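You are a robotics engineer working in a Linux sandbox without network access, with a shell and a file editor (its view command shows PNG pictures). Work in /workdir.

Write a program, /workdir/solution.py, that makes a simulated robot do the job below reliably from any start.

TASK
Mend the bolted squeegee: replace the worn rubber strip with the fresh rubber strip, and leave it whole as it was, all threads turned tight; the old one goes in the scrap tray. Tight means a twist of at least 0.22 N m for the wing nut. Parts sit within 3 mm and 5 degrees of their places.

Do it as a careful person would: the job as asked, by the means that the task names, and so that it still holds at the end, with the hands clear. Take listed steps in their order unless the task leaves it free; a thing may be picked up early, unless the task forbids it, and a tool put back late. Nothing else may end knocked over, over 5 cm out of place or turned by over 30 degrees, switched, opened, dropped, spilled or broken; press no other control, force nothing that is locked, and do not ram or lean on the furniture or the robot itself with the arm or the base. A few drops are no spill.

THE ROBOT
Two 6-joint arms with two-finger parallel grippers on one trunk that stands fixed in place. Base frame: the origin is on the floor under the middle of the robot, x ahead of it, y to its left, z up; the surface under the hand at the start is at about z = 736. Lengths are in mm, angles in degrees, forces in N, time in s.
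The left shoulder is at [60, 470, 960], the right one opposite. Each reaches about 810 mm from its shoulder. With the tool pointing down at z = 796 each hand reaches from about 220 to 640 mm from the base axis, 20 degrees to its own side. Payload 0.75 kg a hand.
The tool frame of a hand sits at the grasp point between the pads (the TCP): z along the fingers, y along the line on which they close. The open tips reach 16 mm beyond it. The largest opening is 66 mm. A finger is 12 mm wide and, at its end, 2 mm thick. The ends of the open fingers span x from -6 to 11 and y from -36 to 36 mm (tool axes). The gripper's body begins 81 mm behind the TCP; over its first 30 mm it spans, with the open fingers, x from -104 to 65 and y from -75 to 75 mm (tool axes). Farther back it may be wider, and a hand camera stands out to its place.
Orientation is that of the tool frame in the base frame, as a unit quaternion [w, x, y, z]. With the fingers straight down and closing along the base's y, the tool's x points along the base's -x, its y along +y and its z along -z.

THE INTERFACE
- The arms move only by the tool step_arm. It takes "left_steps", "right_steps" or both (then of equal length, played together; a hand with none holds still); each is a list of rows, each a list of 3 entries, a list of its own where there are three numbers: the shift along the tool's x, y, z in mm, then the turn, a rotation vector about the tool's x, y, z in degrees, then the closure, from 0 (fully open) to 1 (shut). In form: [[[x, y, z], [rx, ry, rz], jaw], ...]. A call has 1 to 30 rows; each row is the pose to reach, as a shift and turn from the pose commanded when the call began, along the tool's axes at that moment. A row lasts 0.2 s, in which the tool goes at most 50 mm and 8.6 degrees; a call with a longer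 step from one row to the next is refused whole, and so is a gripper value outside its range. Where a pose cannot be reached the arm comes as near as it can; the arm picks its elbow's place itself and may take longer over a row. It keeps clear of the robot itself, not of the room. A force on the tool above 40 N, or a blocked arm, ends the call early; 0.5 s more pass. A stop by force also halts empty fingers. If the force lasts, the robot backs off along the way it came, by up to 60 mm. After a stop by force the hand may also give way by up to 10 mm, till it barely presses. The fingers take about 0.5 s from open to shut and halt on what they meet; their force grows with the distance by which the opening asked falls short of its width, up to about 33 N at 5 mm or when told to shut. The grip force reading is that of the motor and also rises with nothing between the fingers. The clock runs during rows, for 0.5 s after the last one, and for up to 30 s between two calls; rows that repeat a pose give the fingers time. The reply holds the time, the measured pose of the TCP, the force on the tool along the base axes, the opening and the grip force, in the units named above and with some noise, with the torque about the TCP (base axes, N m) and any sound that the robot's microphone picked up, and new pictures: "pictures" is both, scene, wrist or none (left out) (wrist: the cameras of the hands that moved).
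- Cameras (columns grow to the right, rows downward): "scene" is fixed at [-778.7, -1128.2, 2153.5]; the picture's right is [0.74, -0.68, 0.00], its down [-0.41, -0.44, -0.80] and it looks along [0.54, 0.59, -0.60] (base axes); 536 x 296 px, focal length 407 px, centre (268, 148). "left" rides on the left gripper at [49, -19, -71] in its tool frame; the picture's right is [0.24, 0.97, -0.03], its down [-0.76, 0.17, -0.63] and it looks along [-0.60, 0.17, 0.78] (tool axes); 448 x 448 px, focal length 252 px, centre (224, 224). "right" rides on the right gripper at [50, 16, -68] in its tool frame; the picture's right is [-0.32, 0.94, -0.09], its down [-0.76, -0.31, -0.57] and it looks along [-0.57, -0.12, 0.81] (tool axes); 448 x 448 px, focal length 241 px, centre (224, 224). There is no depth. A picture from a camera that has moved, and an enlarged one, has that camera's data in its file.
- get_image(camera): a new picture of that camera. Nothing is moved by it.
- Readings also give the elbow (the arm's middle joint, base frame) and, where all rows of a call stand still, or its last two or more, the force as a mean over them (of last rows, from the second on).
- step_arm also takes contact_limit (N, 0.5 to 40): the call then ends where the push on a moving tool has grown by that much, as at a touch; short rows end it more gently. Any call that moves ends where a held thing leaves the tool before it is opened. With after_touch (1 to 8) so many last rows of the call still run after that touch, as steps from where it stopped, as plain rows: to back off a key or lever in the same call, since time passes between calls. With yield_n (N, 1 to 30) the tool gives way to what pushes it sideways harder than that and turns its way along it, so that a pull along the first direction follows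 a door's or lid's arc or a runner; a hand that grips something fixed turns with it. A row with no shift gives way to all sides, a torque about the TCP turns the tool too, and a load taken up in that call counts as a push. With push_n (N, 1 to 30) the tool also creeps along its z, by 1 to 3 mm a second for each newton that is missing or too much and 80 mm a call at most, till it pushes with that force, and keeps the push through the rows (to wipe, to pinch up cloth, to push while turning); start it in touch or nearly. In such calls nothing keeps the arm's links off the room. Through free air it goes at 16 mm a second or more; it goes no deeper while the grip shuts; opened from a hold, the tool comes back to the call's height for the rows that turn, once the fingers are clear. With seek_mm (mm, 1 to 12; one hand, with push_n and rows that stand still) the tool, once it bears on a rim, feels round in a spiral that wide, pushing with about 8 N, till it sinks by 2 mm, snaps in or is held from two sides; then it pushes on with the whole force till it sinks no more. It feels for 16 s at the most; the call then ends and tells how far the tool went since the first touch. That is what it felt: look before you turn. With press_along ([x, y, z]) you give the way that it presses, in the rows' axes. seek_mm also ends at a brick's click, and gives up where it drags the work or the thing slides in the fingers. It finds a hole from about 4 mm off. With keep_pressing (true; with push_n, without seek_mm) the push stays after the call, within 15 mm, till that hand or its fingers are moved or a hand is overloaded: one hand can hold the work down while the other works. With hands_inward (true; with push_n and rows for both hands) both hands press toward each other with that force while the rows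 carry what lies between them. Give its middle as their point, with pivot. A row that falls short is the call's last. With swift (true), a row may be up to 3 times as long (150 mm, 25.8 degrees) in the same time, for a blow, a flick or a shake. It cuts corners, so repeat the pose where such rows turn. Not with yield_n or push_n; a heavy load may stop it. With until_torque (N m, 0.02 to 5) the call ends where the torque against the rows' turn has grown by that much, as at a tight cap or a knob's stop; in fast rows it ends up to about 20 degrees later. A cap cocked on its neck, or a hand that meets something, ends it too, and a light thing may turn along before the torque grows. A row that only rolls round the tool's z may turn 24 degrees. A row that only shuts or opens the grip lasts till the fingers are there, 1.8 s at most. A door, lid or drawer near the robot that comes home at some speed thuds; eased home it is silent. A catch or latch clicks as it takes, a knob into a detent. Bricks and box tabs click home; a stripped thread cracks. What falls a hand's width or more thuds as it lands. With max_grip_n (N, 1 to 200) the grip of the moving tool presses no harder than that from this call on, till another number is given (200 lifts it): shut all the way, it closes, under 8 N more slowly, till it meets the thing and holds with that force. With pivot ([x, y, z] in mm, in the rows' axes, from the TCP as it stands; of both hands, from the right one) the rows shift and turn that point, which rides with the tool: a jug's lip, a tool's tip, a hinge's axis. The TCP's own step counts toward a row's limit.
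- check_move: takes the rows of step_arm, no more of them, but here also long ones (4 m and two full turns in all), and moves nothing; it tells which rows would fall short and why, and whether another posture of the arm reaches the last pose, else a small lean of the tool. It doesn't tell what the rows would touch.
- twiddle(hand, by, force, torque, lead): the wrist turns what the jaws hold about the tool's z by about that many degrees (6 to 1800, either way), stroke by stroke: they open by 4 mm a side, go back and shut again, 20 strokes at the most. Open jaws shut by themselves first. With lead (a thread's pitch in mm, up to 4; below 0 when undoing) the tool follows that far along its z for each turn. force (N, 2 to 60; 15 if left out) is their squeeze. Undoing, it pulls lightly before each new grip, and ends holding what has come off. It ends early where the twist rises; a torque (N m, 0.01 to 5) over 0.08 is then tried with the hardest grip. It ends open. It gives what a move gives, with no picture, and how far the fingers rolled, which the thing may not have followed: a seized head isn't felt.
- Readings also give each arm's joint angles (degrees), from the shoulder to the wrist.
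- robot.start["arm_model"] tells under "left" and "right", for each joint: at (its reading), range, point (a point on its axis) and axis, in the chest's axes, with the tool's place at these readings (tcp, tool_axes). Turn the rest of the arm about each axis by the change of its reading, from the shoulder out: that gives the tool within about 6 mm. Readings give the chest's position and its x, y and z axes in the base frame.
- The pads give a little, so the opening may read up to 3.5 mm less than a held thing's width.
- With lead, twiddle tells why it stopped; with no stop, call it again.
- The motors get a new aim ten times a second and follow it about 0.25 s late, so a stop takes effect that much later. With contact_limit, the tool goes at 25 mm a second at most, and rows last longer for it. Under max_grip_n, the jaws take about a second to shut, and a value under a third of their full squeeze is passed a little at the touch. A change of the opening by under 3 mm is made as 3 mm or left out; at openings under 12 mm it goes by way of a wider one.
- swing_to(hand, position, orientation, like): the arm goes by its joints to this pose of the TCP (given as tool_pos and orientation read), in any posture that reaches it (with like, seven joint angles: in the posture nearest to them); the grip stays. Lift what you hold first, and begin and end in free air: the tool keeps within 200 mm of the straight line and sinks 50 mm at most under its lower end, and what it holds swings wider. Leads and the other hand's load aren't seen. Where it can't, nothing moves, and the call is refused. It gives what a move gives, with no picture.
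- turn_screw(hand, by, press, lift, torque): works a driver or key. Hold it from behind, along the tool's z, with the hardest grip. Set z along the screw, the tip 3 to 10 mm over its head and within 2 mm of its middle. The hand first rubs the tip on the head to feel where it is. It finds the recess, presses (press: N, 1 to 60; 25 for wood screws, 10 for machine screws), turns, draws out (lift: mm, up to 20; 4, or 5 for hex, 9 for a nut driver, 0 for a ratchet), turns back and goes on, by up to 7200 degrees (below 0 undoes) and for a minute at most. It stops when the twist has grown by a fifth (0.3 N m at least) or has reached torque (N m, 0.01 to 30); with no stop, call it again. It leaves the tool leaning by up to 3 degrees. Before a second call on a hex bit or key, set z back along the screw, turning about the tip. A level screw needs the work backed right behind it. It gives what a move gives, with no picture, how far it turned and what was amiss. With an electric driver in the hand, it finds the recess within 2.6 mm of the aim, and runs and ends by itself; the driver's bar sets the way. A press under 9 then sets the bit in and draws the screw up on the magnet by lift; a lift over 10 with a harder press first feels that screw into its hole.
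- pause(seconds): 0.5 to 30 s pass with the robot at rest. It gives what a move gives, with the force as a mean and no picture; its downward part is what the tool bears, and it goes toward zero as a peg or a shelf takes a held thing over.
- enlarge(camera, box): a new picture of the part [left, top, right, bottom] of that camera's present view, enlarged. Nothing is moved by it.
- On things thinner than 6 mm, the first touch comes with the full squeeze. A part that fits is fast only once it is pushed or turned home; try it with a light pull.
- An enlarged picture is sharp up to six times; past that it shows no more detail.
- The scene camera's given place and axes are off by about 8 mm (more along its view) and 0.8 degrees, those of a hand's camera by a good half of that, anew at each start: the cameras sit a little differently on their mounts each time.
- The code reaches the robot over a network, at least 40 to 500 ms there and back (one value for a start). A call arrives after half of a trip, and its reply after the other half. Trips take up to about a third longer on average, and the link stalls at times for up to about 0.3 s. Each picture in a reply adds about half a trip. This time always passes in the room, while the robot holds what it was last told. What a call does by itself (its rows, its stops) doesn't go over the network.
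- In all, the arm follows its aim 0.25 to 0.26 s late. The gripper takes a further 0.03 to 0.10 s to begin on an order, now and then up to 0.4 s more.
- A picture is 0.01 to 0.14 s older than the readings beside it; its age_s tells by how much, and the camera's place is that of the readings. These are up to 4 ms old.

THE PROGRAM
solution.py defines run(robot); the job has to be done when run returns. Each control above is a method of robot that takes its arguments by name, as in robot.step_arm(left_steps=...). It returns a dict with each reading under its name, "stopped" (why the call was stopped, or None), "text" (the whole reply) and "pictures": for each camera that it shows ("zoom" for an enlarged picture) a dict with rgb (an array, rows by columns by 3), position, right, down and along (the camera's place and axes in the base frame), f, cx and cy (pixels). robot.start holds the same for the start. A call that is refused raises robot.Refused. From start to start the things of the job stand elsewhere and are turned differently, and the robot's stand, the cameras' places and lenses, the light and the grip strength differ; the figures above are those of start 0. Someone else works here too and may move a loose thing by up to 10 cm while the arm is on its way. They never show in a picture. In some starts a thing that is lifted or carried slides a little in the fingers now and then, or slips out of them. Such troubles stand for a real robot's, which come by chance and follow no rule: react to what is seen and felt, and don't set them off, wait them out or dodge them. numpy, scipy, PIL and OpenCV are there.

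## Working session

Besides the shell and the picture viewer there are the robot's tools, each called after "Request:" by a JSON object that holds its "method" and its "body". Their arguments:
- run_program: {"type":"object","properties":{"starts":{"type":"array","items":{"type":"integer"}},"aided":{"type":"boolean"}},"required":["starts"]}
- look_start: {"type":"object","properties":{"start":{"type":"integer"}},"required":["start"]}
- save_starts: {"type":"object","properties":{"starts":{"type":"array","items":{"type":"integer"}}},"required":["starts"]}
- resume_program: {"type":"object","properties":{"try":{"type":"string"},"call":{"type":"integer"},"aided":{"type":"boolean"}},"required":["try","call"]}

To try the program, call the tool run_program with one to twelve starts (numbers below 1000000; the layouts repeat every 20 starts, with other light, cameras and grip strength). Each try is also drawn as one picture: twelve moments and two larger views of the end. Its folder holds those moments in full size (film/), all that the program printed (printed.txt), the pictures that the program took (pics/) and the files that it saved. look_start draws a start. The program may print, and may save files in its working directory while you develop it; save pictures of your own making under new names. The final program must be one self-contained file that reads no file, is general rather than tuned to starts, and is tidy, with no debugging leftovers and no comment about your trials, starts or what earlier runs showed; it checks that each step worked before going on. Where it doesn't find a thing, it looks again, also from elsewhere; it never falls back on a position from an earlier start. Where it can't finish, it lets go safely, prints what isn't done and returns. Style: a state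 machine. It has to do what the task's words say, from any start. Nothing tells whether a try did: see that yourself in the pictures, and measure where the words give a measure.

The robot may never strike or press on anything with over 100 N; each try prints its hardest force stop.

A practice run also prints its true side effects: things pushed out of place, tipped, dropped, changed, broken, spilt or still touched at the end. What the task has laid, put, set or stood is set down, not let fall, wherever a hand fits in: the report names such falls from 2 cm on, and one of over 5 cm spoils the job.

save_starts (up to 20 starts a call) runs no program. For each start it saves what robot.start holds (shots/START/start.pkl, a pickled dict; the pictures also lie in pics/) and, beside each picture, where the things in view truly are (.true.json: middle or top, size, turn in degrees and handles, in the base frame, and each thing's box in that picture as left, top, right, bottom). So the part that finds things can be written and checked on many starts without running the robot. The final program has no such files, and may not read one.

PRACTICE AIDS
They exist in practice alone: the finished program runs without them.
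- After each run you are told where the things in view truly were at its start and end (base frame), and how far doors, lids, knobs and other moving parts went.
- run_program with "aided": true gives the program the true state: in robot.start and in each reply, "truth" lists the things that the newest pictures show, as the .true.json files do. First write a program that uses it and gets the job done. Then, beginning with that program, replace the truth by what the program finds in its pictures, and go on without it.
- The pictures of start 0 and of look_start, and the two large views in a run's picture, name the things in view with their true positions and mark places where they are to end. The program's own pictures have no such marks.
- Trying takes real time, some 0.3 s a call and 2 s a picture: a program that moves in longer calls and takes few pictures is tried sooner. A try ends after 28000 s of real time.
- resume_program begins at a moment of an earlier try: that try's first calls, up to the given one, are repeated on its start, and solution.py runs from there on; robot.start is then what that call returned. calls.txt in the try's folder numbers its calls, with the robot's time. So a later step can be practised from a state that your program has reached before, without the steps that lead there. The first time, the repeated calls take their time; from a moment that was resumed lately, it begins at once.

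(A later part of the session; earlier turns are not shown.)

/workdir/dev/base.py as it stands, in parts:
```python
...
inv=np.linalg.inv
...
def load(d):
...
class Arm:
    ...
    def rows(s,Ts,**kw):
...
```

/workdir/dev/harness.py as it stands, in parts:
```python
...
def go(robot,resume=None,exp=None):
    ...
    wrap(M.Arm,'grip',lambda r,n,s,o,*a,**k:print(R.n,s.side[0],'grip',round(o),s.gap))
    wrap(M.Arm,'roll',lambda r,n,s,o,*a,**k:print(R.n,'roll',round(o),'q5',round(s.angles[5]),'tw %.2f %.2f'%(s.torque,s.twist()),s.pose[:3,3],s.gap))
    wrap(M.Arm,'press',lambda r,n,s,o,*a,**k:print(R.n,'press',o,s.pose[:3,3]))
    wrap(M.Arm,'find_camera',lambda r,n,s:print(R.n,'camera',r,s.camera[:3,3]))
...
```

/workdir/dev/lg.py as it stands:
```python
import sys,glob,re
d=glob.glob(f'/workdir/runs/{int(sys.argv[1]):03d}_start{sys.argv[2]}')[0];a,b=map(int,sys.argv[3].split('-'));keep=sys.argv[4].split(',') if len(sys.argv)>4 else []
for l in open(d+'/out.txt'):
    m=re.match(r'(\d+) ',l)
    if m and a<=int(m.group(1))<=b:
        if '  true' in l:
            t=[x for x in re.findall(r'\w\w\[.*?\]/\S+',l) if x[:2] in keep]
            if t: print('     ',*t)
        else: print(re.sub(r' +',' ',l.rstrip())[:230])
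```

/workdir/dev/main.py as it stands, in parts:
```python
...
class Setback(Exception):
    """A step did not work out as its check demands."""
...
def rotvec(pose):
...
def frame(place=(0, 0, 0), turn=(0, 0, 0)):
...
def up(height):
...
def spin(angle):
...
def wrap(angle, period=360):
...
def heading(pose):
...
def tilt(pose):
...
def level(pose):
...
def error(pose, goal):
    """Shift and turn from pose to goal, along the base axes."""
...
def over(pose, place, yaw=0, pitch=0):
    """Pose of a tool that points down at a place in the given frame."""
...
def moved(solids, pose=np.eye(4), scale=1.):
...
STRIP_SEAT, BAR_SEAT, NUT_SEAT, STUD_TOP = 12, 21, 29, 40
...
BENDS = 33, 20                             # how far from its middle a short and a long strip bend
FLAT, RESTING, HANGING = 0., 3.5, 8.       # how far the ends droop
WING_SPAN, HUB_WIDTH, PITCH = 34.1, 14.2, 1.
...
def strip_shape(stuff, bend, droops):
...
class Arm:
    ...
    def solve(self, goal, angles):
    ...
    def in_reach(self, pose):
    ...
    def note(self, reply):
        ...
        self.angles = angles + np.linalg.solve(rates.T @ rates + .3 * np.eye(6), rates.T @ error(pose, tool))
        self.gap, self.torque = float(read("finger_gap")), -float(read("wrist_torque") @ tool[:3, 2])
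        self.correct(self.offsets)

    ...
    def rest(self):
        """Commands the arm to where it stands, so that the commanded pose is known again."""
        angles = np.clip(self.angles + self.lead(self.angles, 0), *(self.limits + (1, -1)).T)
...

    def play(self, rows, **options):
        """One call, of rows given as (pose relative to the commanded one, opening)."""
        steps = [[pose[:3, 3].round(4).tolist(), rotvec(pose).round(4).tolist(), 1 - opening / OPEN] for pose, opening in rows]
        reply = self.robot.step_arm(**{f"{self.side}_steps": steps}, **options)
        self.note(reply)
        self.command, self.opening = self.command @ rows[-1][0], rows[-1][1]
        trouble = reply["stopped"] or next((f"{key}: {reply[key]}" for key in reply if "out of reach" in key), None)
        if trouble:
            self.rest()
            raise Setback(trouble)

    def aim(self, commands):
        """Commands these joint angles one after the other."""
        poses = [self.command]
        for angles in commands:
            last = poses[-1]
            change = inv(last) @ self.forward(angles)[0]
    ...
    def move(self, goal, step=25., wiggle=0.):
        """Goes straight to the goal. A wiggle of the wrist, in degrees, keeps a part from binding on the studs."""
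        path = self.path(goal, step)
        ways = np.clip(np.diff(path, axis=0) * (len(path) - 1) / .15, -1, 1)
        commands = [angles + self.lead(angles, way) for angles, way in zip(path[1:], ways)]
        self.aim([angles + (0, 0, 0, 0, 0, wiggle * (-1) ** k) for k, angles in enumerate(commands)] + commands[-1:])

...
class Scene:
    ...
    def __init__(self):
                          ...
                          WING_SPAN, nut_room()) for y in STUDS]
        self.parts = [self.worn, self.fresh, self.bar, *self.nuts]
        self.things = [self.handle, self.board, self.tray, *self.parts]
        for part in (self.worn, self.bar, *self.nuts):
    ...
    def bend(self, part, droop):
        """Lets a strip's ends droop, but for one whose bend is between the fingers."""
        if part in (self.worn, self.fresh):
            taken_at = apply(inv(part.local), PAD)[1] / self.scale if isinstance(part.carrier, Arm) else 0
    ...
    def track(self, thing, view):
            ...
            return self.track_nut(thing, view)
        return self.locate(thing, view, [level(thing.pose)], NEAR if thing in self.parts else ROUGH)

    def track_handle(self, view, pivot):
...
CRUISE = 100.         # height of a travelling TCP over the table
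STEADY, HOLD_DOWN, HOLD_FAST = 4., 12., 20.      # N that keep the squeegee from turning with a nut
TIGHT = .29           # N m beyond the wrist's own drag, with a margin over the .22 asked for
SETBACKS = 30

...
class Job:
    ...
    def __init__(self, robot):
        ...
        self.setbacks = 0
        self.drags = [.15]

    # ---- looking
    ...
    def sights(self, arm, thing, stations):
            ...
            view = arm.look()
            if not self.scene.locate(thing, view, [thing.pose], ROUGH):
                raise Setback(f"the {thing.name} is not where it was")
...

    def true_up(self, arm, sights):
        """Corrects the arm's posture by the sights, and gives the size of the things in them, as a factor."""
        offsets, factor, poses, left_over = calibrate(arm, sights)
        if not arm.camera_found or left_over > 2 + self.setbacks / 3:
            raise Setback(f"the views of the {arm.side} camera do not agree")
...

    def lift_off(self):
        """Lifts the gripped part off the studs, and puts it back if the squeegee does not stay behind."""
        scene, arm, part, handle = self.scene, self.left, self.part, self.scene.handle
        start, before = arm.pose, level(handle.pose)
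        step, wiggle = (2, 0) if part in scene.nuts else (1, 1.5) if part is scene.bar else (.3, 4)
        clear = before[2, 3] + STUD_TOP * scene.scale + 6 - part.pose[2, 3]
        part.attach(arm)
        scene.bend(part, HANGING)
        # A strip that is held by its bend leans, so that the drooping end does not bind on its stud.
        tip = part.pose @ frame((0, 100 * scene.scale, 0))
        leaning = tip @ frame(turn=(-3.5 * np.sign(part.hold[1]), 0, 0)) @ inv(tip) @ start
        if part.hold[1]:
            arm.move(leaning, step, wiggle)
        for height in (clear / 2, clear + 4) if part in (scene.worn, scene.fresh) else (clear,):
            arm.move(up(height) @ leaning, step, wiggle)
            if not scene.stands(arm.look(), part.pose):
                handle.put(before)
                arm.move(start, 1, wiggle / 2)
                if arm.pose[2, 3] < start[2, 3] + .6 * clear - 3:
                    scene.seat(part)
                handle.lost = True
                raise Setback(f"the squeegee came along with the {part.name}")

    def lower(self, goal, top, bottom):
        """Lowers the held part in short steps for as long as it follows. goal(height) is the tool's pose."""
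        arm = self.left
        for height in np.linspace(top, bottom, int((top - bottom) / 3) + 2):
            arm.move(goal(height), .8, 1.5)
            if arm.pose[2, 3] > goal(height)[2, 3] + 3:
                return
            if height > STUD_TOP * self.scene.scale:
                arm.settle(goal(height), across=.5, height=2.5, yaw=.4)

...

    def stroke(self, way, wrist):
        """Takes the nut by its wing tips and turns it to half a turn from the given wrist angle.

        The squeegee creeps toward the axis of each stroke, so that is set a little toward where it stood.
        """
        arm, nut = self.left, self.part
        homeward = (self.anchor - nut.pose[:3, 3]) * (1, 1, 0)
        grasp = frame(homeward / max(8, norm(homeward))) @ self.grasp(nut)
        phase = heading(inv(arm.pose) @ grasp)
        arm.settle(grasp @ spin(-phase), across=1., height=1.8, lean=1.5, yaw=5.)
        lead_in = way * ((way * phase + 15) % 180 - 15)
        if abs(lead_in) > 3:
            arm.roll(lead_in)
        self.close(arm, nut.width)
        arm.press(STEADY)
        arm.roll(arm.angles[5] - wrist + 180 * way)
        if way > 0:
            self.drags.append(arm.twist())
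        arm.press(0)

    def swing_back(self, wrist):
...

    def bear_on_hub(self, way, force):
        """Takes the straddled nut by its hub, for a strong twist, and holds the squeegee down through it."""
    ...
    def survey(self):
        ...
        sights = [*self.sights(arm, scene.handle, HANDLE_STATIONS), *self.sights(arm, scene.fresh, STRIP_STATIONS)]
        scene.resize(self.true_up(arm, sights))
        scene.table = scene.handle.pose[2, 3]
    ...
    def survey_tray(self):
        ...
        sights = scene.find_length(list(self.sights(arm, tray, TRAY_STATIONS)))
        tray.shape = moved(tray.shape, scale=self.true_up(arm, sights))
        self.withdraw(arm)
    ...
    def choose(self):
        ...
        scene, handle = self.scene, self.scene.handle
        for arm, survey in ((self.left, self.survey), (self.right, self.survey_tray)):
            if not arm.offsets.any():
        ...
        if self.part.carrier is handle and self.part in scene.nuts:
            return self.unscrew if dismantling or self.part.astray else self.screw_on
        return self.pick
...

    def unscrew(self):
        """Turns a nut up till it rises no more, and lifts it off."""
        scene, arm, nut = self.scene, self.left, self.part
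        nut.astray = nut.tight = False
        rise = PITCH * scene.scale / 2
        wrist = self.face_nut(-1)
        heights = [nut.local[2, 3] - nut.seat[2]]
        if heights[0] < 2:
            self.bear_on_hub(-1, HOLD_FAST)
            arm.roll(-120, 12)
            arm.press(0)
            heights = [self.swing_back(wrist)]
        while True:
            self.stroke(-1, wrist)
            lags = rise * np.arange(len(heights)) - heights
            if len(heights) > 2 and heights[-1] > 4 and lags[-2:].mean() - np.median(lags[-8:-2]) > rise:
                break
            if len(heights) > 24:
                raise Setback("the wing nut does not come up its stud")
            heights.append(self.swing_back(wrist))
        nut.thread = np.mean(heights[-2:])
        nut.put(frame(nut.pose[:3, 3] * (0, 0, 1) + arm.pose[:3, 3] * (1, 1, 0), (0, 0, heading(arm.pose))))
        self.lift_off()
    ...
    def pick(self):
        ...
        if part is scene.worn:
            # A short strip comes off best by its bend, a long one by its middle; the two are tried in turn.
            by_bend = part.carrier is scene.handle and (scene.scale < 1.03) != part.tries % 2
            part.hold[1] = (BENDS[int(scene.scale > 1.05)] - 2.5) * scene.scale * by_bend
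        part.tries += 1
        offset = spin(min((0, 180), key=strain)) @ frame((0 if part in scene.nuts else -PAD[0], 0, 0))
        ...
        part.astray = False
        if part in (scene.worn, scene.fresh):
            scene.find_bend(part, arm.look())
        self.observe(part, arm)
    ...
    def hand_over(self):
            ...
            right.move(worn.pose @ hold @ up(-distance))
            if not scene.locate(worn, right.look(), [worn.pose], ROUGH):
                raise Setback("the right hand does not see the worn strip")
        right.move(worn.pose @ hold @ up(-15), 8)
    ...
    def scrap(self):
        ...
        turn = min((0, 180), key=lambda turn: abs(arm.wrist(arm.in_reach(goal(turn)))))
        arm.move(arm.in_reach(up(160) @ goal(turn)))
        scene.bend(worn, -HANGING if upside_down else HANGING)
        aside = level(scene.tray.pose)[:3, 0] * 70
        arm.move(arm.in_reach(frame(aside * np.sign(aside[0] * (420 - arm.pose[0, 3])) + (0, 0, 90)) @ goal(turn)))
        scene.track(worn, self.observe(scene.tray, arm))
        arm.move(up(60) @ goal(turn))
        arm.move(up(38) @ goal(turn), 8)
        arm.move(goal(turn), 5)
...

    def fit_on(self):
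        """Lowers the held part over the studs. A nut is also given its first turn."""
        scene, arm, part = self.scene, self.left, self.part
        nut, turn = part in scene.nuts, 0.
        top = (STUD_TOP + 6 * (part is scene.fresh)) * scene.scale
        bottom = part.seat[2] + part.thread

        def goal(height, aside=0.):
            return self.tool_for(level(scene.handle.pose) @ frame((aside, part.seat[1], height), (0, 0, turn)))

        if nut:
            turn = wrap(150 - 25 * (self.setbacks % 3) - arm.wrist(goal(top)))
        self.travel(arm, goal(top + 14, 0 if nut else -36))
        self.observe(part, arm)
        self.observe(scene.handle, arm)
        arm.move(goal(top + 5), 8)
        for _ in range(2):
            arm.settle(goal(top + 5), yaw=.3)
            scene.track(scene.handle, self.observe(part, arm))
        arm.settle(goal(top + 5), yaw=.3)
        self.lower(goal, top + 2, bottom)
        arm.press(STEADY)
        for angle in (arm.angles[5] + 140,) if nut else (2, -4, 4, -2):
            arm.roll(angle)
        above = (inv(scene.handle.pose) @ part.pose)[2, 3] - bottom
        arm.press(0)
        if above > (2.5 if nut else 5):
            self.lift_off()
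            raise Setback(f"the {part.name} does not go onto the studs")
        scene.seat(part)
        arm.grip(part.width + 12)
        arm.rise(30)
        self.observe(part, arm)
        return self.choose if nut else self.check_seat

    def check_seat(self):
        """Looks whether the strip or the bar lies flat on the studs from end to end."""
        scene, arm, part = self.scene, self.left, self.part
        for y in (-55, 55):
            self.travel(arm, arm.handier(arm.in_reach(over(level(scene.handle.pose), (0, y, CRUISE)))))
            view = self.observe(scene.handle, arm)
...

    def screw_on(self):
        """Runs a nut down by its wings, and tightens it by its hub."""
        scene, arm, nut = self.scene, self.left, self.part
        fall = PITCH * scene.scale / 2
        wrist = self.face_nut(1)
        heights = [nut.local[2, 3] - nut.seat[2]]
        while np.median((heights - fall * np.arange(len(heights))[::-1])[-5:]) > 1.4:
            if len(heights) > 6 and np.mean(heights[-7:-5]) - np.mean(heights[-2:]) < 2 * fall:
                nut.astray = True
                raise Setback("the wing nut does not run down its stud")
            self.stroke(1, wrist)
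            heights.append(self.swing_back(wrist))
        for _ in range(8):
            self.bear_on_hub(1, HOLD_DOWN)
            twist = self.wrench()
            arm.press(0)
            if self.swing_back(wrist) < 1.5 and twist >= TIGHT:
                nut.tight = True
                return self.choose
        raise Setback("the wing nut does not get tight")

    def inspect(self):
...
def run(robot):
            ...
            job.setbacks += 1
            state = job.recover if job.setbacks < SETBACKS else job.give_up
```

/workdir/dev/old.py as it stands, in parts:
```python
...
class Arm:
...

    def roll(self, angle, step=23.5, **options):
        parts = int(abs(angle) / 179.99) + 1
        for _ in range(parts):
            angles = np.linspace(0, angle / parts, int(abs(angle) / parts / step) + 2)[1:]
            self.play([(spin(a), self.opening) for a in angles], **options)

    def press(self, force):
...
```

```bash
cd /workdir && rm -rf runs/035*; cat > dev/p1.py <<'E'
from sub import *
# ---- arm
sub("""        self.gap, self.torque = float(read("finger_gap")), -float(read("wrist_torque") @ tool[:3, 2])
""","""        self.gap = float(read("finger_gap"))
""")
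method('play','''
    def play(self, rows, **options):
        """One call, of rows given as (pose relative to the commanded one, opening). Tells whether torque ended it."""
        steps = [[pose[:3, 3].round(4).tolist(), rotvec(pose).round(4).tolist(), 1 - opening / OPEN] for pose, opening in rows]
        reply = self.robot.step_arm(**{f"{self.side}_steps": steps}, **options)
        self.note(reply)
        self.command, self.opening = self.command @ rows[-1][0], rows[-1][1]
        stop = reply["stopped"] or next((f"{key}: {reply[key]}" for key in reply if "out of reach" in key), None)
        if stop:
            self.rest()
            if "torque grew" not in stop:
                raise Setback(stop)
        return bool(stop)
''')
method('roll','''
    def roll(self, angle, step=23.5, **options):
        parts = int(abs(angle) / 179.99) + 1
        angles = np.linspace(0, angle / parts, int(abs(angle) / parts / step) + 2)[1:]
        return any(self.play([(spin(a), self.opening) for a in angles], **options) for _ in range(parts))
''')
method('commanded','')
method('twist','''
    def dip(self, goal, depth=3.):
        """Sinks through the goal, from this far above it to as far below.

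        The shoulder moves alone, so that friction cannot bend the way.
        """
        shoulder = np.eye(6)[1]
        self.settle(frame(self.rates[:3, 1] / self.rates[2, 1] * depth) @ goal, across=.35, height=.8, yaw=.3)
        turn = (goal[2, 3] - depth - self.pose[2, 3]) / self.rates[2, 1]
        command = self.solve(self.command, self.angles - self.offsets) + self.offsets
        command[1] = self.angles[1] + self.lead(self.angles, np.sign(turn))[1]
        self.aim([command + shoulder * turn * share for share in np.linspace(0, 1, 8)], 1.)
''')
sub('''    def aim(self, commands):
        """Commands these joint angles one after the other."""
        poses = [self.command]
        for angles in commands:
''','''    def aim(self, commands, wiggle=0.):
        """Commands these joint angles one after the other. A wiggle of the wrist keeps a part from binding on the studs."""
        poses = [self.command]
        for angles in [angles + (0, 0, 0, 0, 0, wiggle * (-1) ** k) for k, angles in enumerate(commands[:-1])] + commands[-1:]:
''')
sub('''        """Goes straight to the goal. A wiggle of the wrist, in degrees, keeps a part from binding on the studs."""
''','''        """Goes straight to the goal."""
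''')
sub("self.aim([angles + (0, 0, 0, 0, 0, wiggle * (-1) ** k) for k, angles in enumerate(commands)] + commands[-1:])","self.aim(commands + commands[-1:], wiggle)")
# ---- scene
sub("""        return self.locate(thing, view, [level(thing.pose)], NEAR if thing in self.parts else ROUGH)
""","""        if thing in self.parts:
            return self.locate(thing, view, [level(thing.pose)], NEAR)
        return self.track_roughly(thing, view, level(thing.pose))

    def track_roughly(self, thing, view, guess):
        shifted = [frame(view.eye[:3, :2] @ shift) @ guess for shift in product((0, -16, 16), repeat=2)]
        return self.locate(thing, view, shifted[:1], ROUGH, .2) or self.locate(thing, view, shifted, ROUGH)
""")
sub("if not self.scene.locate(thing, view, [thing.pose], ROUGH):","if not self.scene.track_roughly(thing, view, thing.pose):")
sub("""            if not scene.locate(worn, right.look(), [worn.pose], ROUGH):
""","""            if not scene.track_roughly(worn, right.look(), worn.pose):
""")
# ---- job
sub("""STEADY, HOLD_DOWN, HOLD_FAST = 4., 12., 20.      # N that keep the squeegee from turning with a nut
TIGHT = .29           # N m beyond the wrist's own drag, with a margin over the .22 asked for
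""","""STEADY, HOLD_DOWN = 4., 20.      # N that keep the squeegee from turning with a nut
SNUG, TIGHT = .06, .32           # N m; the latter with a margin over the .22 asked for
BINDING = 16.         # droop of a strip's end that is caught on its stud
""")
sub("        self.drags = [.15]\n","")
method('lift_off','''
    def lift_off(self):
        """Lifts the gripped part off the studs. Where it binds, it goes back down a little and tries again."""
        scene, arm, part, handle = self.scene, self.left, self.part, self.scene.handle
        start, before, strip = arm.pose, level(handle.pose), part in scene.strips
        step, wiggle = (.3, 4) if strip else (1, 1.5) if part is scene.bar else (2, 0)
        on_stud = before[2, 3] + STUD_TOP * scene.scale - part.pose[2, 3]
        clear = on_stud + (15 if strip else 6)
        part.attach(arm)
        scene.bend(part, HANGING)
        # A strip that is held by its bend leans, so that the drooping end does not bind on its stud.
        tip = part.pose @ frame((0, 100 * scene.scale, 0))
        leaning = tip @ frame(turn=(-3.5 * np.sign(part.hold[1]), 0, 0)) @ inv(tip) @ start
        height, retries = 0., 3 * strip
        while height < clear and retries >= 0:
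            height = min(height + 6, clear) if strip else clear
            arm.move(up(height) @ leaning, step, wiggle)
            view = arm.look()
            if scene.droop(part, view) > BINDING if strip else not scene.stands(view, part.pose):
                height, retries = max(min(height - 9, on_stud - 9), 0), retries - 1
                arm.move(up(height) @ leaning, 1, wiggle / 2)
        if retries < 0:
            arm.move(start, 1, wiggle / 2)
            handle.put(before)
            scene.seat(part)
            part.lost = True
            raise Setback(f"the {part.name} binds on the studs")
''')
method('droop','''
    def droop(self, part, view):
        """How far the lower end of a held strip is bent down."""
        def share(droop, side):
            solids = moved(strip_shape(part.shape[0].stuff, self.bend_at, (droop, droop)), scale=self.scale)
            for solid in solids:
                solid.traced = solid.middle[1] * side > 10
            return fit([view], solids, part.pose, (1, .7, .7, .3, 3, 2), self.others(part), (5, 4, 3))[1]

        return max(max(range(0, 31, 3), key=lambda droop: share(droop, side) - droop / 500) for side in (-1, 1))
''')
sub("        self.parts = [self.worn, self.fresh, self.bar, *self.nuts]\n","        self.strips = [self.worn, self.fresh]\n        self.parts = [*self.strips, self.bar, *self.nuts]\n")
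sub("if part in (self.worn, self.fresh):","if part in self.strips:")
sub("        if part in (scene.worn, scene.fresh):\n            scene.find_bend","        if part in scene.strips:\n            scene.find_bend")
sub("""            # A short strip comes off best by its bend, a long one by its middle; the two are tried in turn.
            by_bend = part.carrier is scene.handle and (scene.scale < 1.03) != part.tries % 2
            part.hold[1] = (BENDS[int(scene.scale > 1.05)] - 2.5) * scene.scale * by_bend
""","""            # If it binds on the studs when held by its middle, it is next taken by its bend.
            by_bend = part.carrier is scene.handle and part.tries % 2
            part.hold[1] = (BENDS[0] - 2.5) * scene.scale * by_bend
""")
method('lower','''
    def lower(self, goal, top, bottom):
        """Lowers the held part in short steps for as long as it follows. goal(height) is the tool's pose."""
        arm = self.left
        for height in np.linspace(top, bottom, int((top - bottom) / 3) + 2)[1:]:
            if arm.pose[2, 3] > goal(height)[2, 3] + 6:
                return
            arm.move(goal(height), .8, 1.5)
''')
method('stroke','''
    def stroke(self, way, wrist):
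        """Takes the nut by its wing tips and turns it to half a turn from the given wrist angle. Tells whether it is snug.

        The squeegee creeps toward the axis of each stroke, so that is set a little toward where it stood.
        """
        arm, nut = self.left, self.part
        homeward = (self.anchor - nut.pose[:3, 3]) * (1, 1, 0)
        grasp = frame(homeward / max(8, norm(homeward))) @ self.grasp(nut)
        phase = heading(inv(arm.pose) @ grasp)
        arm.settle(grasp @ spin(-phase), across=1., height=1.8, lean=1.5, yaw=5.)
        lead_in = way * ((way * phase + 15) % 180 - 15)
        if abs(lead_in) > 3:
            arm.roll(lead_in)
        self.close(arm, nut.width)
        arm.press(STEADY)
        snug = arm.roll(arm.angles[5] - wrist + 180 * way, until_torque=SNUG)
        arm.press(0)
        return snug
''')
method('bear_on_hub','')
method('wrench','''
    def wrench(self, way, **options):
        """Twists the straddled nut by its hub and the roots of its wings, holding the squeegee down through it."""
        arm, nut = self.left, self.part
        grasp = arm.handier(self.grasp(nut) @ spin(90), 30 * way)
        arm.roll(arm.angles[5] - arm.wrist(grasp))
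        arm.settle(grasp @ frame((-2, 0, 2)), across=.8, lean=1.5, yaw=5.)
        self.close(arm, HUB_WIDTH * self.scene.scale)
        arm.press(HOLD_DOWN)
        firm = arm.roll(60 * way, 3, **options)
        arm.press(0)
        return firm
''')
method('unscrew','''
    def unscrew(self):
        """Turns a nut up till it rises no more, and lifts it off."""
        scene, arm, nut = self.scene, self.left, self.part
        nut.astray = nut.tight = False
        rise = PITCH * scene.scale / 2
        wrist = self.face_nut(-1)
        heights = [nut.local[2, 3] - nut.seat[2]]
        for _ in range(28):
            lags = rise * np.arange(len(heights)) - heights
            if self.stroke(-1, wrist):
                self.swing_back(wrist)
                self.wrench(-1)
                heights = []
            elif len(heights) > 2 and heights[-1] > 2.5 and lags[-2:].mean() - np.median(lags[-8:-2]) > rise:
                nut.thread = np.mean(heights[-2:])
                nut.put(frame(nut.pose[:3, 3] * (0, 0, 1) + arm.pose[:3, 3] * (1, 1, 0), (0, 0, heading(arm.pose))))
                self.lift_off()
                return self.choose
            heights.append(self.swing_back(wrist))
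        raise Setback("the wing nut does not come up its stud")
''')
method('screw_on','''
    def screw_on(self):
        """Runs a nut down by its wings, and tightens it by its hub."""
        nut, fall = self.part, PITCH * self.scene.scale / 2
        wrist = self.face_nut(1)
        heights = [nut.local[2, 3] - nut.seat[2]]
        while not self.stroke(1, wrist):
            heights.append(self.swing_back(wrist))
            if len(heights) > 6 and np.mean(heights[-7:-5]) - np.mean(heights[-2:]) < 2 * fall:
                nut.astray = True
                raise Setback("the wing nut does not run down its stud")
        if self.swing_back(wrist) > max(nut.thread - 2.5, 2):
            nut.astray = True
            raise Setback("the wing nut jams on its stud")
        tight = self.wrench(1, until_torque=TIGHT)
        self.swing_back(wrist)
        if not tight:
            raise Setback("the wing nut does not get tight")
        nut.tight = True
        return self.choose
''')
method('fit_on','''
    def fit_on(self):
        """Lowers the held part over the studs. A nut is also given its first turn."""
        scene, arm, part = self.scene, self.left, self.part
        nut, turn = part in scene.nuts, 0.
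        top, bottom = STUD_TOP * scene.scale, part.seat[2] + part.thread

        def goal(height, aside=0.):
            return self.tool_for(level(scene.handle.pose) @ frame((aside, part.seat[1], height), (0, 0, turn)))

        if nut:
            turn = wrap(150 - 25 * (self.setbacks % 3) - arm.wrist(goal(top)))
        self.travel(arm, goal(top + 18, 0 if nut else -36))
        self.observe(part, arm)
        self.observe(scene.handle, arm)
        if tilt(part.local) < 172:
            part.astray = True
            raise Setback(f"the {part.name} has turned in the fingers")
        arm.move(goal(top + 10), 8)
        for height in (8, 4):
            arm.settle(goal(top + height), across=.6, yaw=.4)
            scene.track(scene.handle, self.observe(part, arm))
        arm.dip(goal(top))
        if not nut:
            self.lower(goal, top - 3, bottom)
        arm.press(STEADY)
        for angle in (3, -6, 6, -3):
            arm.roll(angle)
        if nut and part.pose[2, 3] < scene.handle.pose[2, 3] + top - 1.5:
            arm.roll(arm.angles[5] + 140, until_torque=2 * SNUG)
        arm.press(0)
        if abs(arm.gap - part.width) > 6:
            part.attach(None)
            part.lost = True
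            raise Setback(f"the {part.name} has twisted out of the fingers")
        scene.track(scene.handle, self.observe(part, arm))
        if (inv(scene.handle.pose) @ part.pose)[2, 3] > min(bottom + 5, top - 2) or tilt(part.pose) > 8:
            self.lift_off()
            raise Setback(f"the {part.name} does not go onto the studs")
        scene.seat(part)
        arm.grip(part.width + 12)
        arm.rise(30)
        self.observe(part, arm)
        return self.choose if nut else self.check_seat
''')
sub("""        aside = level(scene.tray.pose)[:3, 0] * 70
        arm.move(arm.in_reach(frame(aside * np.sign(aside[0] * (420 - arm.pose[0, 3])) + (0, 0, 90)) @ goal(turn)))
        scene.track(worn, self.observe(scene.tray, arm))
        arm.move(up(60) @ goal(turn))
""","""        scene.track(worn, self.observe(scene.tray, arm))
        arm.move(arm.in_reach(up(80) @ goal(turn)))
""")
sub("""        arm.move(arm.in_reach(up(160) @ goal(turn)))
""","""        # Held crosswise, the strip leaves both ends of the tray in view.
        crosswise = over(level(scene.tray.pose), (0, 0, 130))
        arm.move(arm.handier(arm.in_reach(crosswise), arm.wrist(arm.in_reach(goal(turn))) / 2))
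""")
sub("""        for arm, survey in (""","""        if self.setbacks >= SETBACKS:
            return self.give_up
        for arm, survey in (""")
sub("state = job.recover if job.setbacks < SETBACKS else job.give_up","state = job.recover if job.setbacks <= SETBACKS else job.give_up")
sub("def true_up(self, arm, sights):","def true_up(self, arm, sights, tolerance):")
sub("left_over > 2 + self.setbacks / 3","left_over > tolerance * (1 + self.setbacks / 6)")
sub("scene.resize(self.true_up(arm, sights))","scene.resize(self.true_up(arm, sights, 1.8))")
sub("scale=self.true_up(arm, sights))","scale=self.true_up(arm, sights, 4.))")
E
cd dev && python3 p1.py && cd .. && python3 - <<'E'
s=open('/workdir/dev/harness.py').read()
s=s.replace("'tw %.2f %.2f'%(s.torque,s.twist())","'STOP' if r else ''")
s=s.replace("    wrap(M.Arm,'press'","    wrap(M.Arm,'dip',lambda r,n,s,goal,*a,**k:print(R.n,'dip',error(s.pose,goal)))\n    wrap(M.Scene,'droop',lambda r,n,*a:print(R.n,'droop',r))\n    wrap(M.Arm,'press'")
open('/workdir/dev/harness.py','w').write(s)
E
./mk.sh dev; grep -n "def dip" -B6 dev/main.py | head -12; rm -rf runs/024*
```

```text
557-
558-    def press(self, force):
559-        """Bears straight down with about this force."""
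560-        give = np.degrees(self.rates[2]) * -force / 1000 / STIFFNESS * [0, 1, 1, 0, 0, 0]
561-        self.aim([self.angles + self.lead(self.angles, np.sign(give)) + give] * 2)
562-
563:    def dip(self, goal, depth=3.):
```

Request:
{"method": "run_program", "body": {"starts": [34,26,22,23,27,29,21,24], "aided": true}}

```text
start 34: the program ran to its end; ended at 947 s after 631 calls; force stops 1, the hardest at 40 N; side effects: none; picture: runs/036_start34/film.png
truly, at the start (base frame, mm): bolted squeegee middle [352.0, 179.0, 751.0], turned -82.0 degrees; fresh rubber strip middle [237.0, 462.0, 753.0], turned -84.0 degrees; clamp bar middle [324.0, 175.0, 755.0], turned -82.0 degrees; wing nut middle [315.0, 240.0, 771.0], turned -87.0 degrees; wing nut middle [324.0, 175.0, 769.0], turned 62.0 degrees; wing nut middle [334.0, 110.0, 769.0], turned -82.0 degrees; worn rubber strip middle [313.0, 174.0, 747.0], turned -82.0 degrees; scrap top [352.0, -89.0, 736.0], turned -89.0 degrees; scrap tray middle [352.0, -89.0, 746.0], turned -89.0 degrees; squeegee parts board middle [335.0, 472.0, 741.0], turned -84.0 degrees; leaflet middle [643.0, 261.0, 865.0], turned -84.0 degrees
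truly, at the end (base frame, mm): bolted squeegee middle [423.0, 457.0, 760.0], turned -10.0 degrees; fresh rubber strip middle [237.0, 462.0, 752.0], turned -84.0 degrees; clamp bar middle [316.0, 470.0, 754.0], turned -56.0 degrees; worn rubber strip middle [488.0, 456.0, 776.0], turned -82.0 degrees; scrap top [352.0, -89.0, 736.0], turned -89.0 degrees; squeegee parts board middle [335.0, 472.0, 741.0], turned -84.0 degrees; leaflet middle [643.0, 261.0, 865.0], turned -84.0 degrees; scrap tray middle [352.0, -89.0, 746.0], turned -89.0 degrees
557 hand_over: right hand does not see the worn str; 571 hand_over: right hand does not see the worn str; 585 hand_over: right hand does not see the worn str; 599 hand_over: right hand does not see the worn str; 615 hand_over: right hand does not see the worn str; 627 park: ped in row 7 (left hand): the force ; Not done: the wing nut is not fast in its place.

start 26: the program ran to its end; ended at 1068 s after 580 calls; force stops 0; side effects: none; picture: runs/036_start26/film.png
truly, at the start (base frame, mm): bolted squeegee middle [411.0, 94.0, 750.0], turned -143.0 degrees; fresh rubber strip middle [405.0, 332.0, 752.0], turned -93.0 degrees; clamp bar middle [394.0, 116.0, 755.0], turned -143.0 degrees; wing nut middle [446.0, 155.0, 770.0], turned 104.0 degrees; wing nut middle [394.0, 116.0, 769.0], turned -64.0 degrees; wing nut middle [342.0, 77.0, 768.0], turned -143.0 degrees; worn rubber strip middle [387.0, 125.0, 747.0], turned -143.0 degrees; scrap top [443.0, -277.0, 735.0], turned -105.0 degrees; squeegee parts board middle [502.0, 327.0, 741.0], turned -93.0 degrees; scrap tray middle [443.0, -277.0, 746.0], turned -105.0 degrees
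truly, at the end (base frame, mm): bolted squeegee middle [593.0, 312.0, 775.0], turned 88.0 degrees; fresh rubber strip middle [405.0, 332.0, 752.0], turned -93.0 degrees; clamp bar middle [476.0, 327.0, 753.0], turned 87.0 degrees; worn rubber strip middle [630.0, 310.0, 765.0], turned 88.0 degrees; scrap tray middle [443.0, -277.0, 746.0], turned -105.0 degrees; squeegee parts board middle [502.0, 327.0, 741.0], turned -93.0 degrees
502 hand_over: right hand does not see the worn str; 516 hand_over: right hand does not see the worn str; 530 hand_over: right hand does not see the worn str; 544 hand_over: right hand does not see the worn str; 558 hand_over: right hand does not see the worn str; 577 park: worn strip is not where it was; Not done: the wing nut is not fast in its place.

start 22: the program ran to its end; ended at 1233 s after 750 calls; force stops 0; side effects: none; picture: runs/036_start22/film.png
truly, at the start (base frame, mm): bolted squeegee middle [437.0, 70.0, 758.0], turned -97.0 degrees; fresh rubber strip middle [394.0, 345.0, 760.0], turned -94.0 degrees; clamp bar middle [406.0, 74.0, 763.0], turned -97.0 degrees; wing nut middle [416.0, 144.0, 778.0], turned 90.0 degrees; wing nut middle [407.0, 74.0, 778.0], turned 153.0 degrees; wing nut middle [398.0, 4.0, 778.0], turned 94.0 degrees; worn rubber strip middle [394.0, 76.0, 754.0], turned -97.0 degrees; scrap top [429.0, -253.0, 741.0], turned -100.0 degrees; squeegee parts board middle [500.0, 338.0, 747.0], turned -94.0 degrees; scrap tray middle [429.0, -253.0, 752.0], turned -100.0 degrees
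truly, at the end (base frame, mm): bolted squeegee middle [446.0, 338.0, 783.0], turned -94.0 degrees; fresh rubber strip middle [404.0, 341.0, 774.0], turned -94.0 degrees; clamp bar middle [477.0, 332.0, 761.0], turned -87.0 degrees; wing nut middle [577.0, 413.0, 759.0], turned 86.0 degrees; wing nut middle [570.0, 332.0, 759.0], turned 87.0 degrees; wing nut middle [564.0, 252.0, 759.0], turned -94.0 degrees; worn rubber strip middle [426.0, -253.0, 746.0], turned 80.0 degrees; scrap top [428.0, -253.0, 741.0], turned -100.0 degrees; scrap tray middle [428.0, -253.0, 752.0], turned -100.0 degrees; squeegee parts board middle [500.0, 338.0, 747.0], turned -94.0 degrees
648 fit_on: fresh strip does not go onto the stu; 656 fit_on: squeegee is not where it was; 681 draw_near: squeegee is not where it was; Not done: the wing nut is not fast in its place.

start 23: the program ran to its end; ended at 991 s after 597 calls; force stops 0; side effects: none; picture: runs/036_start23/film.png
truly, at the start (base frame, mm): bolted squeegee middle [376.0, 126.0, 754.0], turned -67.0 degrees; fresh rubber strip middle [364.0, 425.0, 756.0], turned -88.0 degrees; clamp bar middle [350.0, 115.0, 759.0], turned -67.0 degrees; wing nut middle [324.0, 175.0, 772.0], turned -67.0 degrees; wing nut middle [350.0, 115.0, 773.0], turned 48.0 degrees; wing nut middle [376.0, 54.0, 772.0], turned -67.0 degrees; worn rubber strip middle [339.0, 110.0, 751.0], turned -67.0 degrees; scrap top [445.0, -141.0, 739.0], turned -99.0 degrees; scrap tray middle [445.0, -141.0, 750.0], turned -99.0 degrees; squeegee parts board middle [463.0, 430.0, 745.0], turned -88.0 degrees
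truly, at the end (base frame, mm): bolted squeegee middle [357.0, 35.0, 779.0], turned 22.0 degrees; fresh rubber strip middle [364.0, 425.0, 756.0], turned -88.0 degrees; clamp bar middle [433.0, 427.0, 757.0], turned -87.0 degrees; wing nut middle [525.0, 507.0, 756.0], turned -88.0 degrees; worn rubber strip middle [539.0, 417.0, 766.0], turned -84.0 degrees; scrap top [445.0, -140.0, 739.0], turned -99.0 degrees; squeegee parts board middle [463.0, 430.0, 745.0], turned -88.0 degrees; scrap tray middle [445.0, -140.0, 750.0], turned -99.0 degrees
521 hand_over: right hand does not see the worn str; 535 hand_over: right hand does not see the worn str; 549 hand_over: right hand does not see the worn str; 565 hand_over: right hand does not see the worn str; 577 hand_over: worn strip is not where it was; 594 park: worn strip is not where it was; Not done: the wing nut is not fast in its place.

start 27: the program ran to its end; ended at 1233 s after 771 calls; force stops 1, the hardest at 40 N; side effects: none; picture: runs/036_start27/film.png
truly, at the start (base frame, mm): bolted squeegee middle [350.0, 106.0, 766.0], turned -101.0 degrees; fresh rubber strip middle [365.0, 429.0, 768.0], turned -92.0 degrees; clamp bar middle [319.0, 112.0, 772.0], turned -101.0 degrees; wing nut middle [332.0, 184.0, 787.0], turned -101.0 degrees; wing nut middle [319.0, 112.0, 788.0], turned 38.0 degrees; wing nut middle [306.0, 40.0, 787.0], turned -101.0 degrees; worn rubber strip middle [307.0, 114.0, 763.0], turned -101.0 degrees; scrap top [507.0, -186.0, 749.0], turned -90.0 degrees; squeegee parts board middle [474.0, 426.0, 756.0], turned -92.0 degrees; scrap tray middle [507.0, -186.0, 760.0], turned -90.0 degrees; leaflet middle [743.0, 168.0, 878.0], turned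 -91.0 degrees
truly, at the end (base frame, mm): bolted squeegee middle [411.0, 427.0, 792.0], turned -94.0 degrees; fresh rubber strip middle [368.0, 430.0, 783.0], turned -94.0 degrees; wing nut middle [544.0, 340.0, 768.0], turned 89.0 degrees; worn rubber strip middle [507.0, -184.0, 754.0], turned 90.0 degrees; scrap top [507.0, -186.0, 749.0], turned -90.0 degrees; squeegee parts board middle [474.0, 426.0, 756.0], turned -92.0 degrees; scrap tray middle [507.0, -186.0, 760.0], turned -90.0 degrees
664 fit_on: fresh strip does not go onto the stu; 672 fit_on: squeegee is not where it was; 767 park: ped in row 9 (left hand): the force ; Not done: the wing nut is not fast in its place.

start 29: the program ran to its end; ended at 1210 s after 754 calls; force stops 1, the hardest at 57 N; side effects: none; picture: runs/036_start29/film.png
truly, at the start (base frame, mm): bolted squeegee middle [362.0, 126.0, 760.0], turned -86.0 degrees; fresh rubber strip middle [278.0, 435.0, 762.0], turned -84.0 degrees; clamp bar middle [333.0, 124.0, 765.0], turned -86.0 degrees; wing nut middle [328.0, 193.0, 779.0], turned -86.0 degrees; wing nut middle [333.0, 124.0, 782.0], turned -27.0 degrees; wing nut middle [337.0, 55.0, 781.0], turned -28.0 degrees; worn rubber strip middle [321.0, 123.0, 757.0], turned -86.0 degrees; scrap top [464.0, -153.0, 744.0], turned -80.0 degrees; squeegee parts board middle [381.0, 446.0, 750.0], turned -84.0 degrees; leaflet middle [691.0, 219.0, 873.0], turned -85.0 degrees; scrap tray middle [464.0, -153.0, 754.0], turned -80.0 degrees
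truly, at the end (base frame, mm): bolted squeegee middle [322.0, 432.0, 784.0], turned -79.0 degrees; fresh rubber strip middle [282.0, 424.0, 776.0], turned -79.0 degrees; clamp bar middle [358.0, 443.0, 763.0], turned -83.0 degrees; worn rubber strip middle [463.0, -153.0, 749.0], turned 99.0 degrees; scrap top [462.0, -153.0, 744.0], turned -80.0 degrees; squeegee parts board middle [381.0, 446.0, 750.0], turned -84.0 degrees; scrap tray middle [462.0, -153.0, 754.0], turned -80.0 degrees
264 unscrew: wing nut binds on the studs; 653 fit_on: fresh strip does not go onto the stu; 661 fit_on: squeegee is not where it was; 750 park: ped in row 6 (left hand): the force ; Not done: the wing nut is not fast in its place.

start 21: the program ran to its end; ended at 1690 s after 1033 calls; force stops 0; side effects: none; picture: runs/036_start21/film.png
truly, at the start (base frame, mm): bolted squeegee middle [430.0, 34.0, 751.0], turned -126.0 degrees; fresh rubber strip middle [395.0, 336.0, 753.0], turned -94.0 degrees; clamp bar middle [405.0, 53.0, 756.0], turned -126.0 degrees; wing nut middle [448.0, 112.0, 772.0], turned 67.0 degrees; wing nut middle [405.0, 53.0, 772.0], turned -126.0 degrees; wing nut middle [361.0, -7.0, 772.0], turned -7.0 degrees; worn rubber strip middle [394.0, 60.0, 747.0], turned -126.0 degrees; scrap top [469.0, -267.0, 734.0], turned -84.0 degrees; squeegee parts board middle [505.0, 328.0, 741.0], turned -94.0 degrees; scrap tray middle [469.0, -267.0, 745.0], turned -84.0 degrees
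truly, at the end (base frame, mm): bolted squeegee middle [431.0, 42.0, 751.0], turned -126.0 degrees; fresh rubber strip middle [395.0, 334.0, 753.0], turned -94.0 degrees; clamp bar middle [472.0, 331.0, 754.0], turned -94.0 degrees; wing nut middle [583.0, 407.0, 753.0], turned 86.0 degrees; wing nut middle [577.0, 321.0, 753.0], turned 84.0 degrees; worn rubber strip middle [467.0, -256.0, 739.0], turned 97.0 degrees; scrap top [472.0, -264.0, 734.0], turned -84.0 degrees; squeegee parts board middle [505.0, 328.0, 741.0], turned -94.0 degrees; scrap tray middle [472.0, -264.0, 745.0], turned -84.0 degrees
742 fit_on: fresh strip does not go onto the stu; 806 fit_on: fresh strip does not go onto the stu; 875 fit_on: fresh strip does not go onto the stu; 950 fit_on: fresh strip does not go onto the stu; 1015 fit_on: fresh strip does not go onto the stu; Not done: the wing nut is not fast in its place.

start 24: the program ran to its end; ended at 1116 s after 648 calls; force stops 0; side effects: sq handle on the floor; picture: runs/036_start24/film.png
truly, at the start (base frame, mm): bolted squeegee middle [380.0, 146.0, 760.0], turned -84.0 degrees; fresh rubber strip middle [417.0, 387.0, 762.0], turned -93.0 degrees; clamp bar middle [352.0, 143.0, 764.0], turned -84.0 degrees; wing nut middle [345.0, 209.0, 778.0], turned -84.0 degrees; wing nut middle [352.0, 143.0, 778.0], turned 74.0 degrees; wing nut middle [359.0, 77.0, 778.0], turned -84.0 degrees; worn rubber strip middle [341.0, 142.0, 756.0], turned -84.0 degrees; scrap top [459.0, -194.0, 744.0], turned -106.0 degrees; squeegee parts board middle [516.0, 381.0, 750.0], turned -93.0 degrees; scrap tray middle [459.0, -194.0, 755.0], turned -106.0 degrees; leaflet middle [781.0, 123.0, 873.0],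 turned -93.0 degrees
truly, at the end (base frame, mm): bolted squeegee middle [318.0, 131.0, 20.0], turned -89.0 degrees; fresh rubber strip middle [417.0, 387.0, 761.0], turned -93.0 degrees; clamp bar middle [484.0, 349.0, 762.0], turned -88.0 degrees; wing nut middle [586.0, 451.0, 761.0], turned -94.0 degrees; wing nut middle [582.0, 375.0, 761.0], turned -94.0 degrees; wing nut middle [578.0, 299.0, 761.0], turned -92.0 degrees; worn rubber strip middle [521.0, 429.0, 759.0], turned -86.0 degrees; scrap top [459.0, -194.0, 744.0], turned -106.0 degrees; squeegee parts board middle [517.0, 381.0, 750.0], turned -93.0 degrees; scrap tray middle [459.0, -194.0, 755.0], turned -106.0 degrees
574 hand_over: right hand does not see the worn str; 588 hand_over: right hand does not see the worn str; 602 hand_over: right hand does not see the worn str; 616 hand_over: right hand does not see the worn str; 632 hand_over: right hand does not see the worn str; 643 park: parts board is not where it was; Not done: the wing nut is not fast in its place.
```

```bash
cd /workdir && for s in 34 26 23 24 22 27 29 21; do echo $s $(awk '/STATE pick worn/{f=1} /STATE hand_over/{exit} f&&/true/{match($0,/bo\[[^]]*\]\/[-0-9]*\/[0-9]*/); t=substr($0,RSTART,RLENGTH); sub(/.*\//,"",t)} f&&/droop/{printf "%s(t%s) ",$3,t}' runs/036_start$s/out.txt); done; python3 dev/lg.py 36 22 608-650 bo,fr | cut -c1-120
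```

```text
34 6(t0) 6(t3) 6(t7) 9(t10) 9(t11) 6(t10) 9(t10)
26 6(t0) 6(t2) 6(t7) 6(t10) 6(t10) 6(t11) 6(t10)
23 3(t0) 6(t1) 9(t5) 9(t9) 6(t10) 6(t10) 6(t10)
24 6(t0) 9(t2) 9(t6) 9(t10) 9(t10) 9(t10) 9(t10)
22 6(t0) 6(t0) 9(t0) 9(t0) 9(t0) 9(t0) 9(t0) 9(t0)
27 9(t0) 15(t0) 9(t0) 9(t0) 12(t0) 15(t0) 12(t0) 18(t0) 6(t0) 9(t0) 15(t0) 15(t0)
29 3(t0) 15(t0) 12(t0) 12(t0) 9(t0) 12(t0) 9(t0) 12(t0)
21 6(t0) 6(t0) 6(t0) 9(t0) 9(t0) 9(t0) 12(t0) 12(t0)
      bo[417, 84, 758]/-96/0 fr[394, 346, 781]/-94/0
608 SEE fresh strip 0.96 [410.3 342.5 779.5] h -4.6 d [ 0.1 -0. 0.1 -0.1 -0.7 -0.1] loc [ 4.1 12.6 17.2]
608 === STATE fit_on fresh strip
609 l move [397.5 339.4 835.8] err [ 0.6 -0.2 1. 0. 0. -0.1] q5 -72
610 l move [343.2 83.9 835.8] err [ 0.6 -1. 1.5 -0.1 0. -0.1] q5 -42
611 l move [343.2 83.9 812. ] err [ 0.7 -1.2 0.8 -0. 0.1 0.2] q5 -42
      bo[417, 84, 758]/-96/0 fr[340, 91, 795]/-96/0
612 SEE fresh strip 0.94 [355.2 87.8 793.9] h -6.2 d [-0. -0.1 0.1 0. 0.4 -0. ] loc [ 4. 12.6 17.1]
      bo[417, 84, 758]/-96/0 fr[340, 91, 795]/-96/0
613 SEE squeegee 0.88 [389.8 84.8 736.5] h -6.2 d [-1.9 1.9 0.4 -0.1 -0.2 -0.2]
614 l move [377.1 82.2 804.2] err [ 0.5 -0.5 1.1 -0.1 -0.1 0. ] q5 -45
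618 l settle 4 [ 0.3 -0.2 -0.4 -0. -0. 0. ]
      bo[417, 84, 758]/-96/0 fr[375, 88, 787]/-96/0
619 SEE fresh strip 0.95 [389.6 85.1 785.4] h -6.2 d [ 0. 0.1 0. -0. 0.1 -0. ] loc [ 4.1 12.6 17.1]
619 SEE squeegee 0.84 [389.4 84.9 736.1] h -5.8 d [-0.4 0.2 -0.4 0. 0. 0.3]
621 l settle 2 [ 0. -0.2 0.9 -0.1 -0.2 0.2]
      bo[417, 84, 758]/-96/0 fr[375, 88, 781]/-96/0
622 SEE fresh strip 0.86 [389.3 85. 780.4] h -6.0 d [ 0. -0.1 0.7 -0.9 0.5 0. ] loc [ 4. 12.6 16.3]
622 SEE squeegee 0.83 [389.4 84.8 736. ] h -5.8 d [ 0. -0.2 -0.1 0. 0. -0. ]
628 l settle 6 [ 0.2 -0.3 0.3 0.6 -0.1 0.1]
629 dip [ 0.1 0.4 -0.3 0.4 -0.3 0.1]
630 press 4.0 [375.2 84. 788.7]
631 roll 3 q5 -46 [374.9 84.6 786.8] 48.4
632 roll -6 q5 -42 [373.4 85.8 785.6] 48.4
633 roll 6 q5 -46 [373.5 85.8 785.6] 48.4
634 roll -3 q5 -45 [373.2 85.7 785.6] 48.4
635 press 0 [373.2 85.7 785.5]
      bo[413, 87, 758]/-97/0 fr[371, 92, 772]/-96/1
636 SEE fresh strip 0.68 FAIL [384.4 76.2 768.6] h -6.7 d [-0.1 -0.5 -0. 2.1 0.2 -0.1] loc [ 4. 12.6 16.3]
636 SEE fresh strip 0.71 [385.9 89. 768.2] h -6.7 d [-0. 0.3 -0.8 1.2 -0.6 -0.1] loc [ 4.3 12.5 17.1]
636 SEE squeegee 0.79 [387.2 85.9 734.7] h -7.3 d [-2.3 1.1 -1.3 0.1 0. -1.4]
638 l move [373.2 85.7 791.5] err [-0.2 0. 2.5 -0.2 -0.2 0.7] q5 -45
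      bo[413, 88, 759]/-96/2 fr[371, 92, 774]/-97/2
639 droop 6
641 l move [373.2 85.7 797.5] err [ 1.9 -2.7 4.4 -0.7 -0.5 -0.8] q5 -44
      bo[410, 91, 761]/-95/4 fr[369, 95, 777]/-95/2
642 droop 9
644 l move [373.2 85.7 803.5] err [ 1.4 -0.4 3.6 -0.3 -0.4 -0.1] q5 -44
      bo[410, 89, 764]/-96/9 fr[370, 93, 784]/-96/2
645 droop 6
647 l move [373.2 85.7 807.4] err [-0.3 -0.7 2.4 -0.4 -0. 0.4] q5 -45
      bo[410, 89, 768]/-96/13 fr[372, 93, 789]/-97/2
648 droop 9
648 !!! SETBACK fit_on the fresh strip does not go onto the studs
648 === STATE recover fresh strip
649 r grip 56 55.2
650 r move [ 300. -422.8 985.8] err [ 1.7 -1.7 -0. 0.1 -0. 0.1] q5 12
```

```bash
cd /workdir && grep -h -A1 ' dip ' runs/036_start2[1279]/out.txt | grep -v '^--' | cut -c1-100; python3 dev/raw.py 36 22 627-631 | cut -c1-150; python3 - <<'E'
import sys; sys.path.insert(0,'/workdir/dev')
from show import *
L=load(rundir(36,22)); print(np.array([r[0]+r[1] for r in L[629][1]['left_steps']]))
E
```

```text
706 dip [-0.1  0.4  2.9 -0.4 -0.9 -0.2]
707 l move [387.8  64.4 778.2] err [-0.5  0.2  0.   0.1  0.2  0.4] q5 -74
770 dip [ 0.4 -1.5  4.5  1.4 -1.6  0. ]
771 l move [388.9  64.3 778. ] err [-0.2 -0.3  2.5 -0.1 -0.2 -0.3] q5 -73
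838 dip [ 0.2 -1.6  4.9 -0.3 -2.9 -0.2]
839 l move [391.1  65.2 779.6] err [-0.1 -0.9  1.  -0.1 -0.  -0.5] q5 -73
916 dip [ 0.6 -1.5  4.4 -0.1 -0.5 -0.1]
917 l move [393.4  64.4 778.6] err [-0.7  0.2  2.3 -0.2  0.2 -0.3] q5 -72
978 dip [-0.1 -0.5  3.5  0.9 -1.6 -0.1]
979 l move [394.7  65.5 778.3] err [ 0.1 -0.8  1.9 -0.2 -0.   0.2] q5 -74
629 dip [ 0.1  0.4 -0.3  0.4 -0.3  0.1]
630 press 4.0 [375.2  84.  788.7]
626 dip [ 0.8 -0.5  1.7 -0.9  0.4 -0.1]
627 l move [291.  115.7 795.8] err [ 1.4 -1.3  0.1 -0.3 -0.   0.2] q5 -46
616 dip [ 0.4 -0.3  3.7 -0.9 -0.6 -0.3]
617 l move [314.1 119.4 787.2] err [-0.4  0.2  0.7 -0.2 -0.1  0.1] q5 -28
627 step_ 1009.4 [377.2, 85.3, 795.2] F [0.8, -1.7, -1.8] T [-0.09, -0.11, 0.0] gap 48.4 32.8 q5 -44.0  {"left joints allow a turn about the tool's z 
628 step_ 1010.5 [376.4, 86.8, 795.1] F [-6.8, 7.1, -2.7] T [-0.35, -0.21, 0.02] gap 48.4 32.7 q5 -44.0  {"left joints allow a turn about the tool's z
629 step_ 1012.8 [375.9, 86.9, 792.8] F [-5.5, 7.6, 5.8] T [0.0, 0.03, -0.01] gap 48.4 33.1 q5 -44.1  {"left joints allow a turn about the tool's z of
630 step_ 1013.9 [374.6, 89.4, 788.4] F [3.9, -3.6, 3.6] T [0.2, 0.22, -0.03] gap 48.4 33.0 q5 -44.1  {"left joints allow a turn about the tool's z of
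631 step_ 1014.8 [374.3, 90.0, 786.5] F [1.0, -0.7, 3.8] T [-0.08, -0.05, 0.22] gap 48.4 33.6 q5 -46.0  {"left joints allow a turn about the tool's z 
[[ 2.3  -2.46 10.71  0.85  0.88 -0.98]
 [ 2.49 -2.66 11.51  0.93  0.93  1.02]
 [ 2.67 -2.85 12.32  0.98  1.02 -0.98]
 [ 2.85 -3.04 13.12  1.06  1.06  1.02]
 [ 3.03 -3.23 13.93  1.11  1.15 -0.98]
 [ 3.22 -3.43 14.73  1.19  1.19  1.02]
 [ 3.4  -3.63 15.53  1.23  1.28 -0.98]
 [ 3.59 -3.83 16.34  1.31  1.34  0.03]]
```

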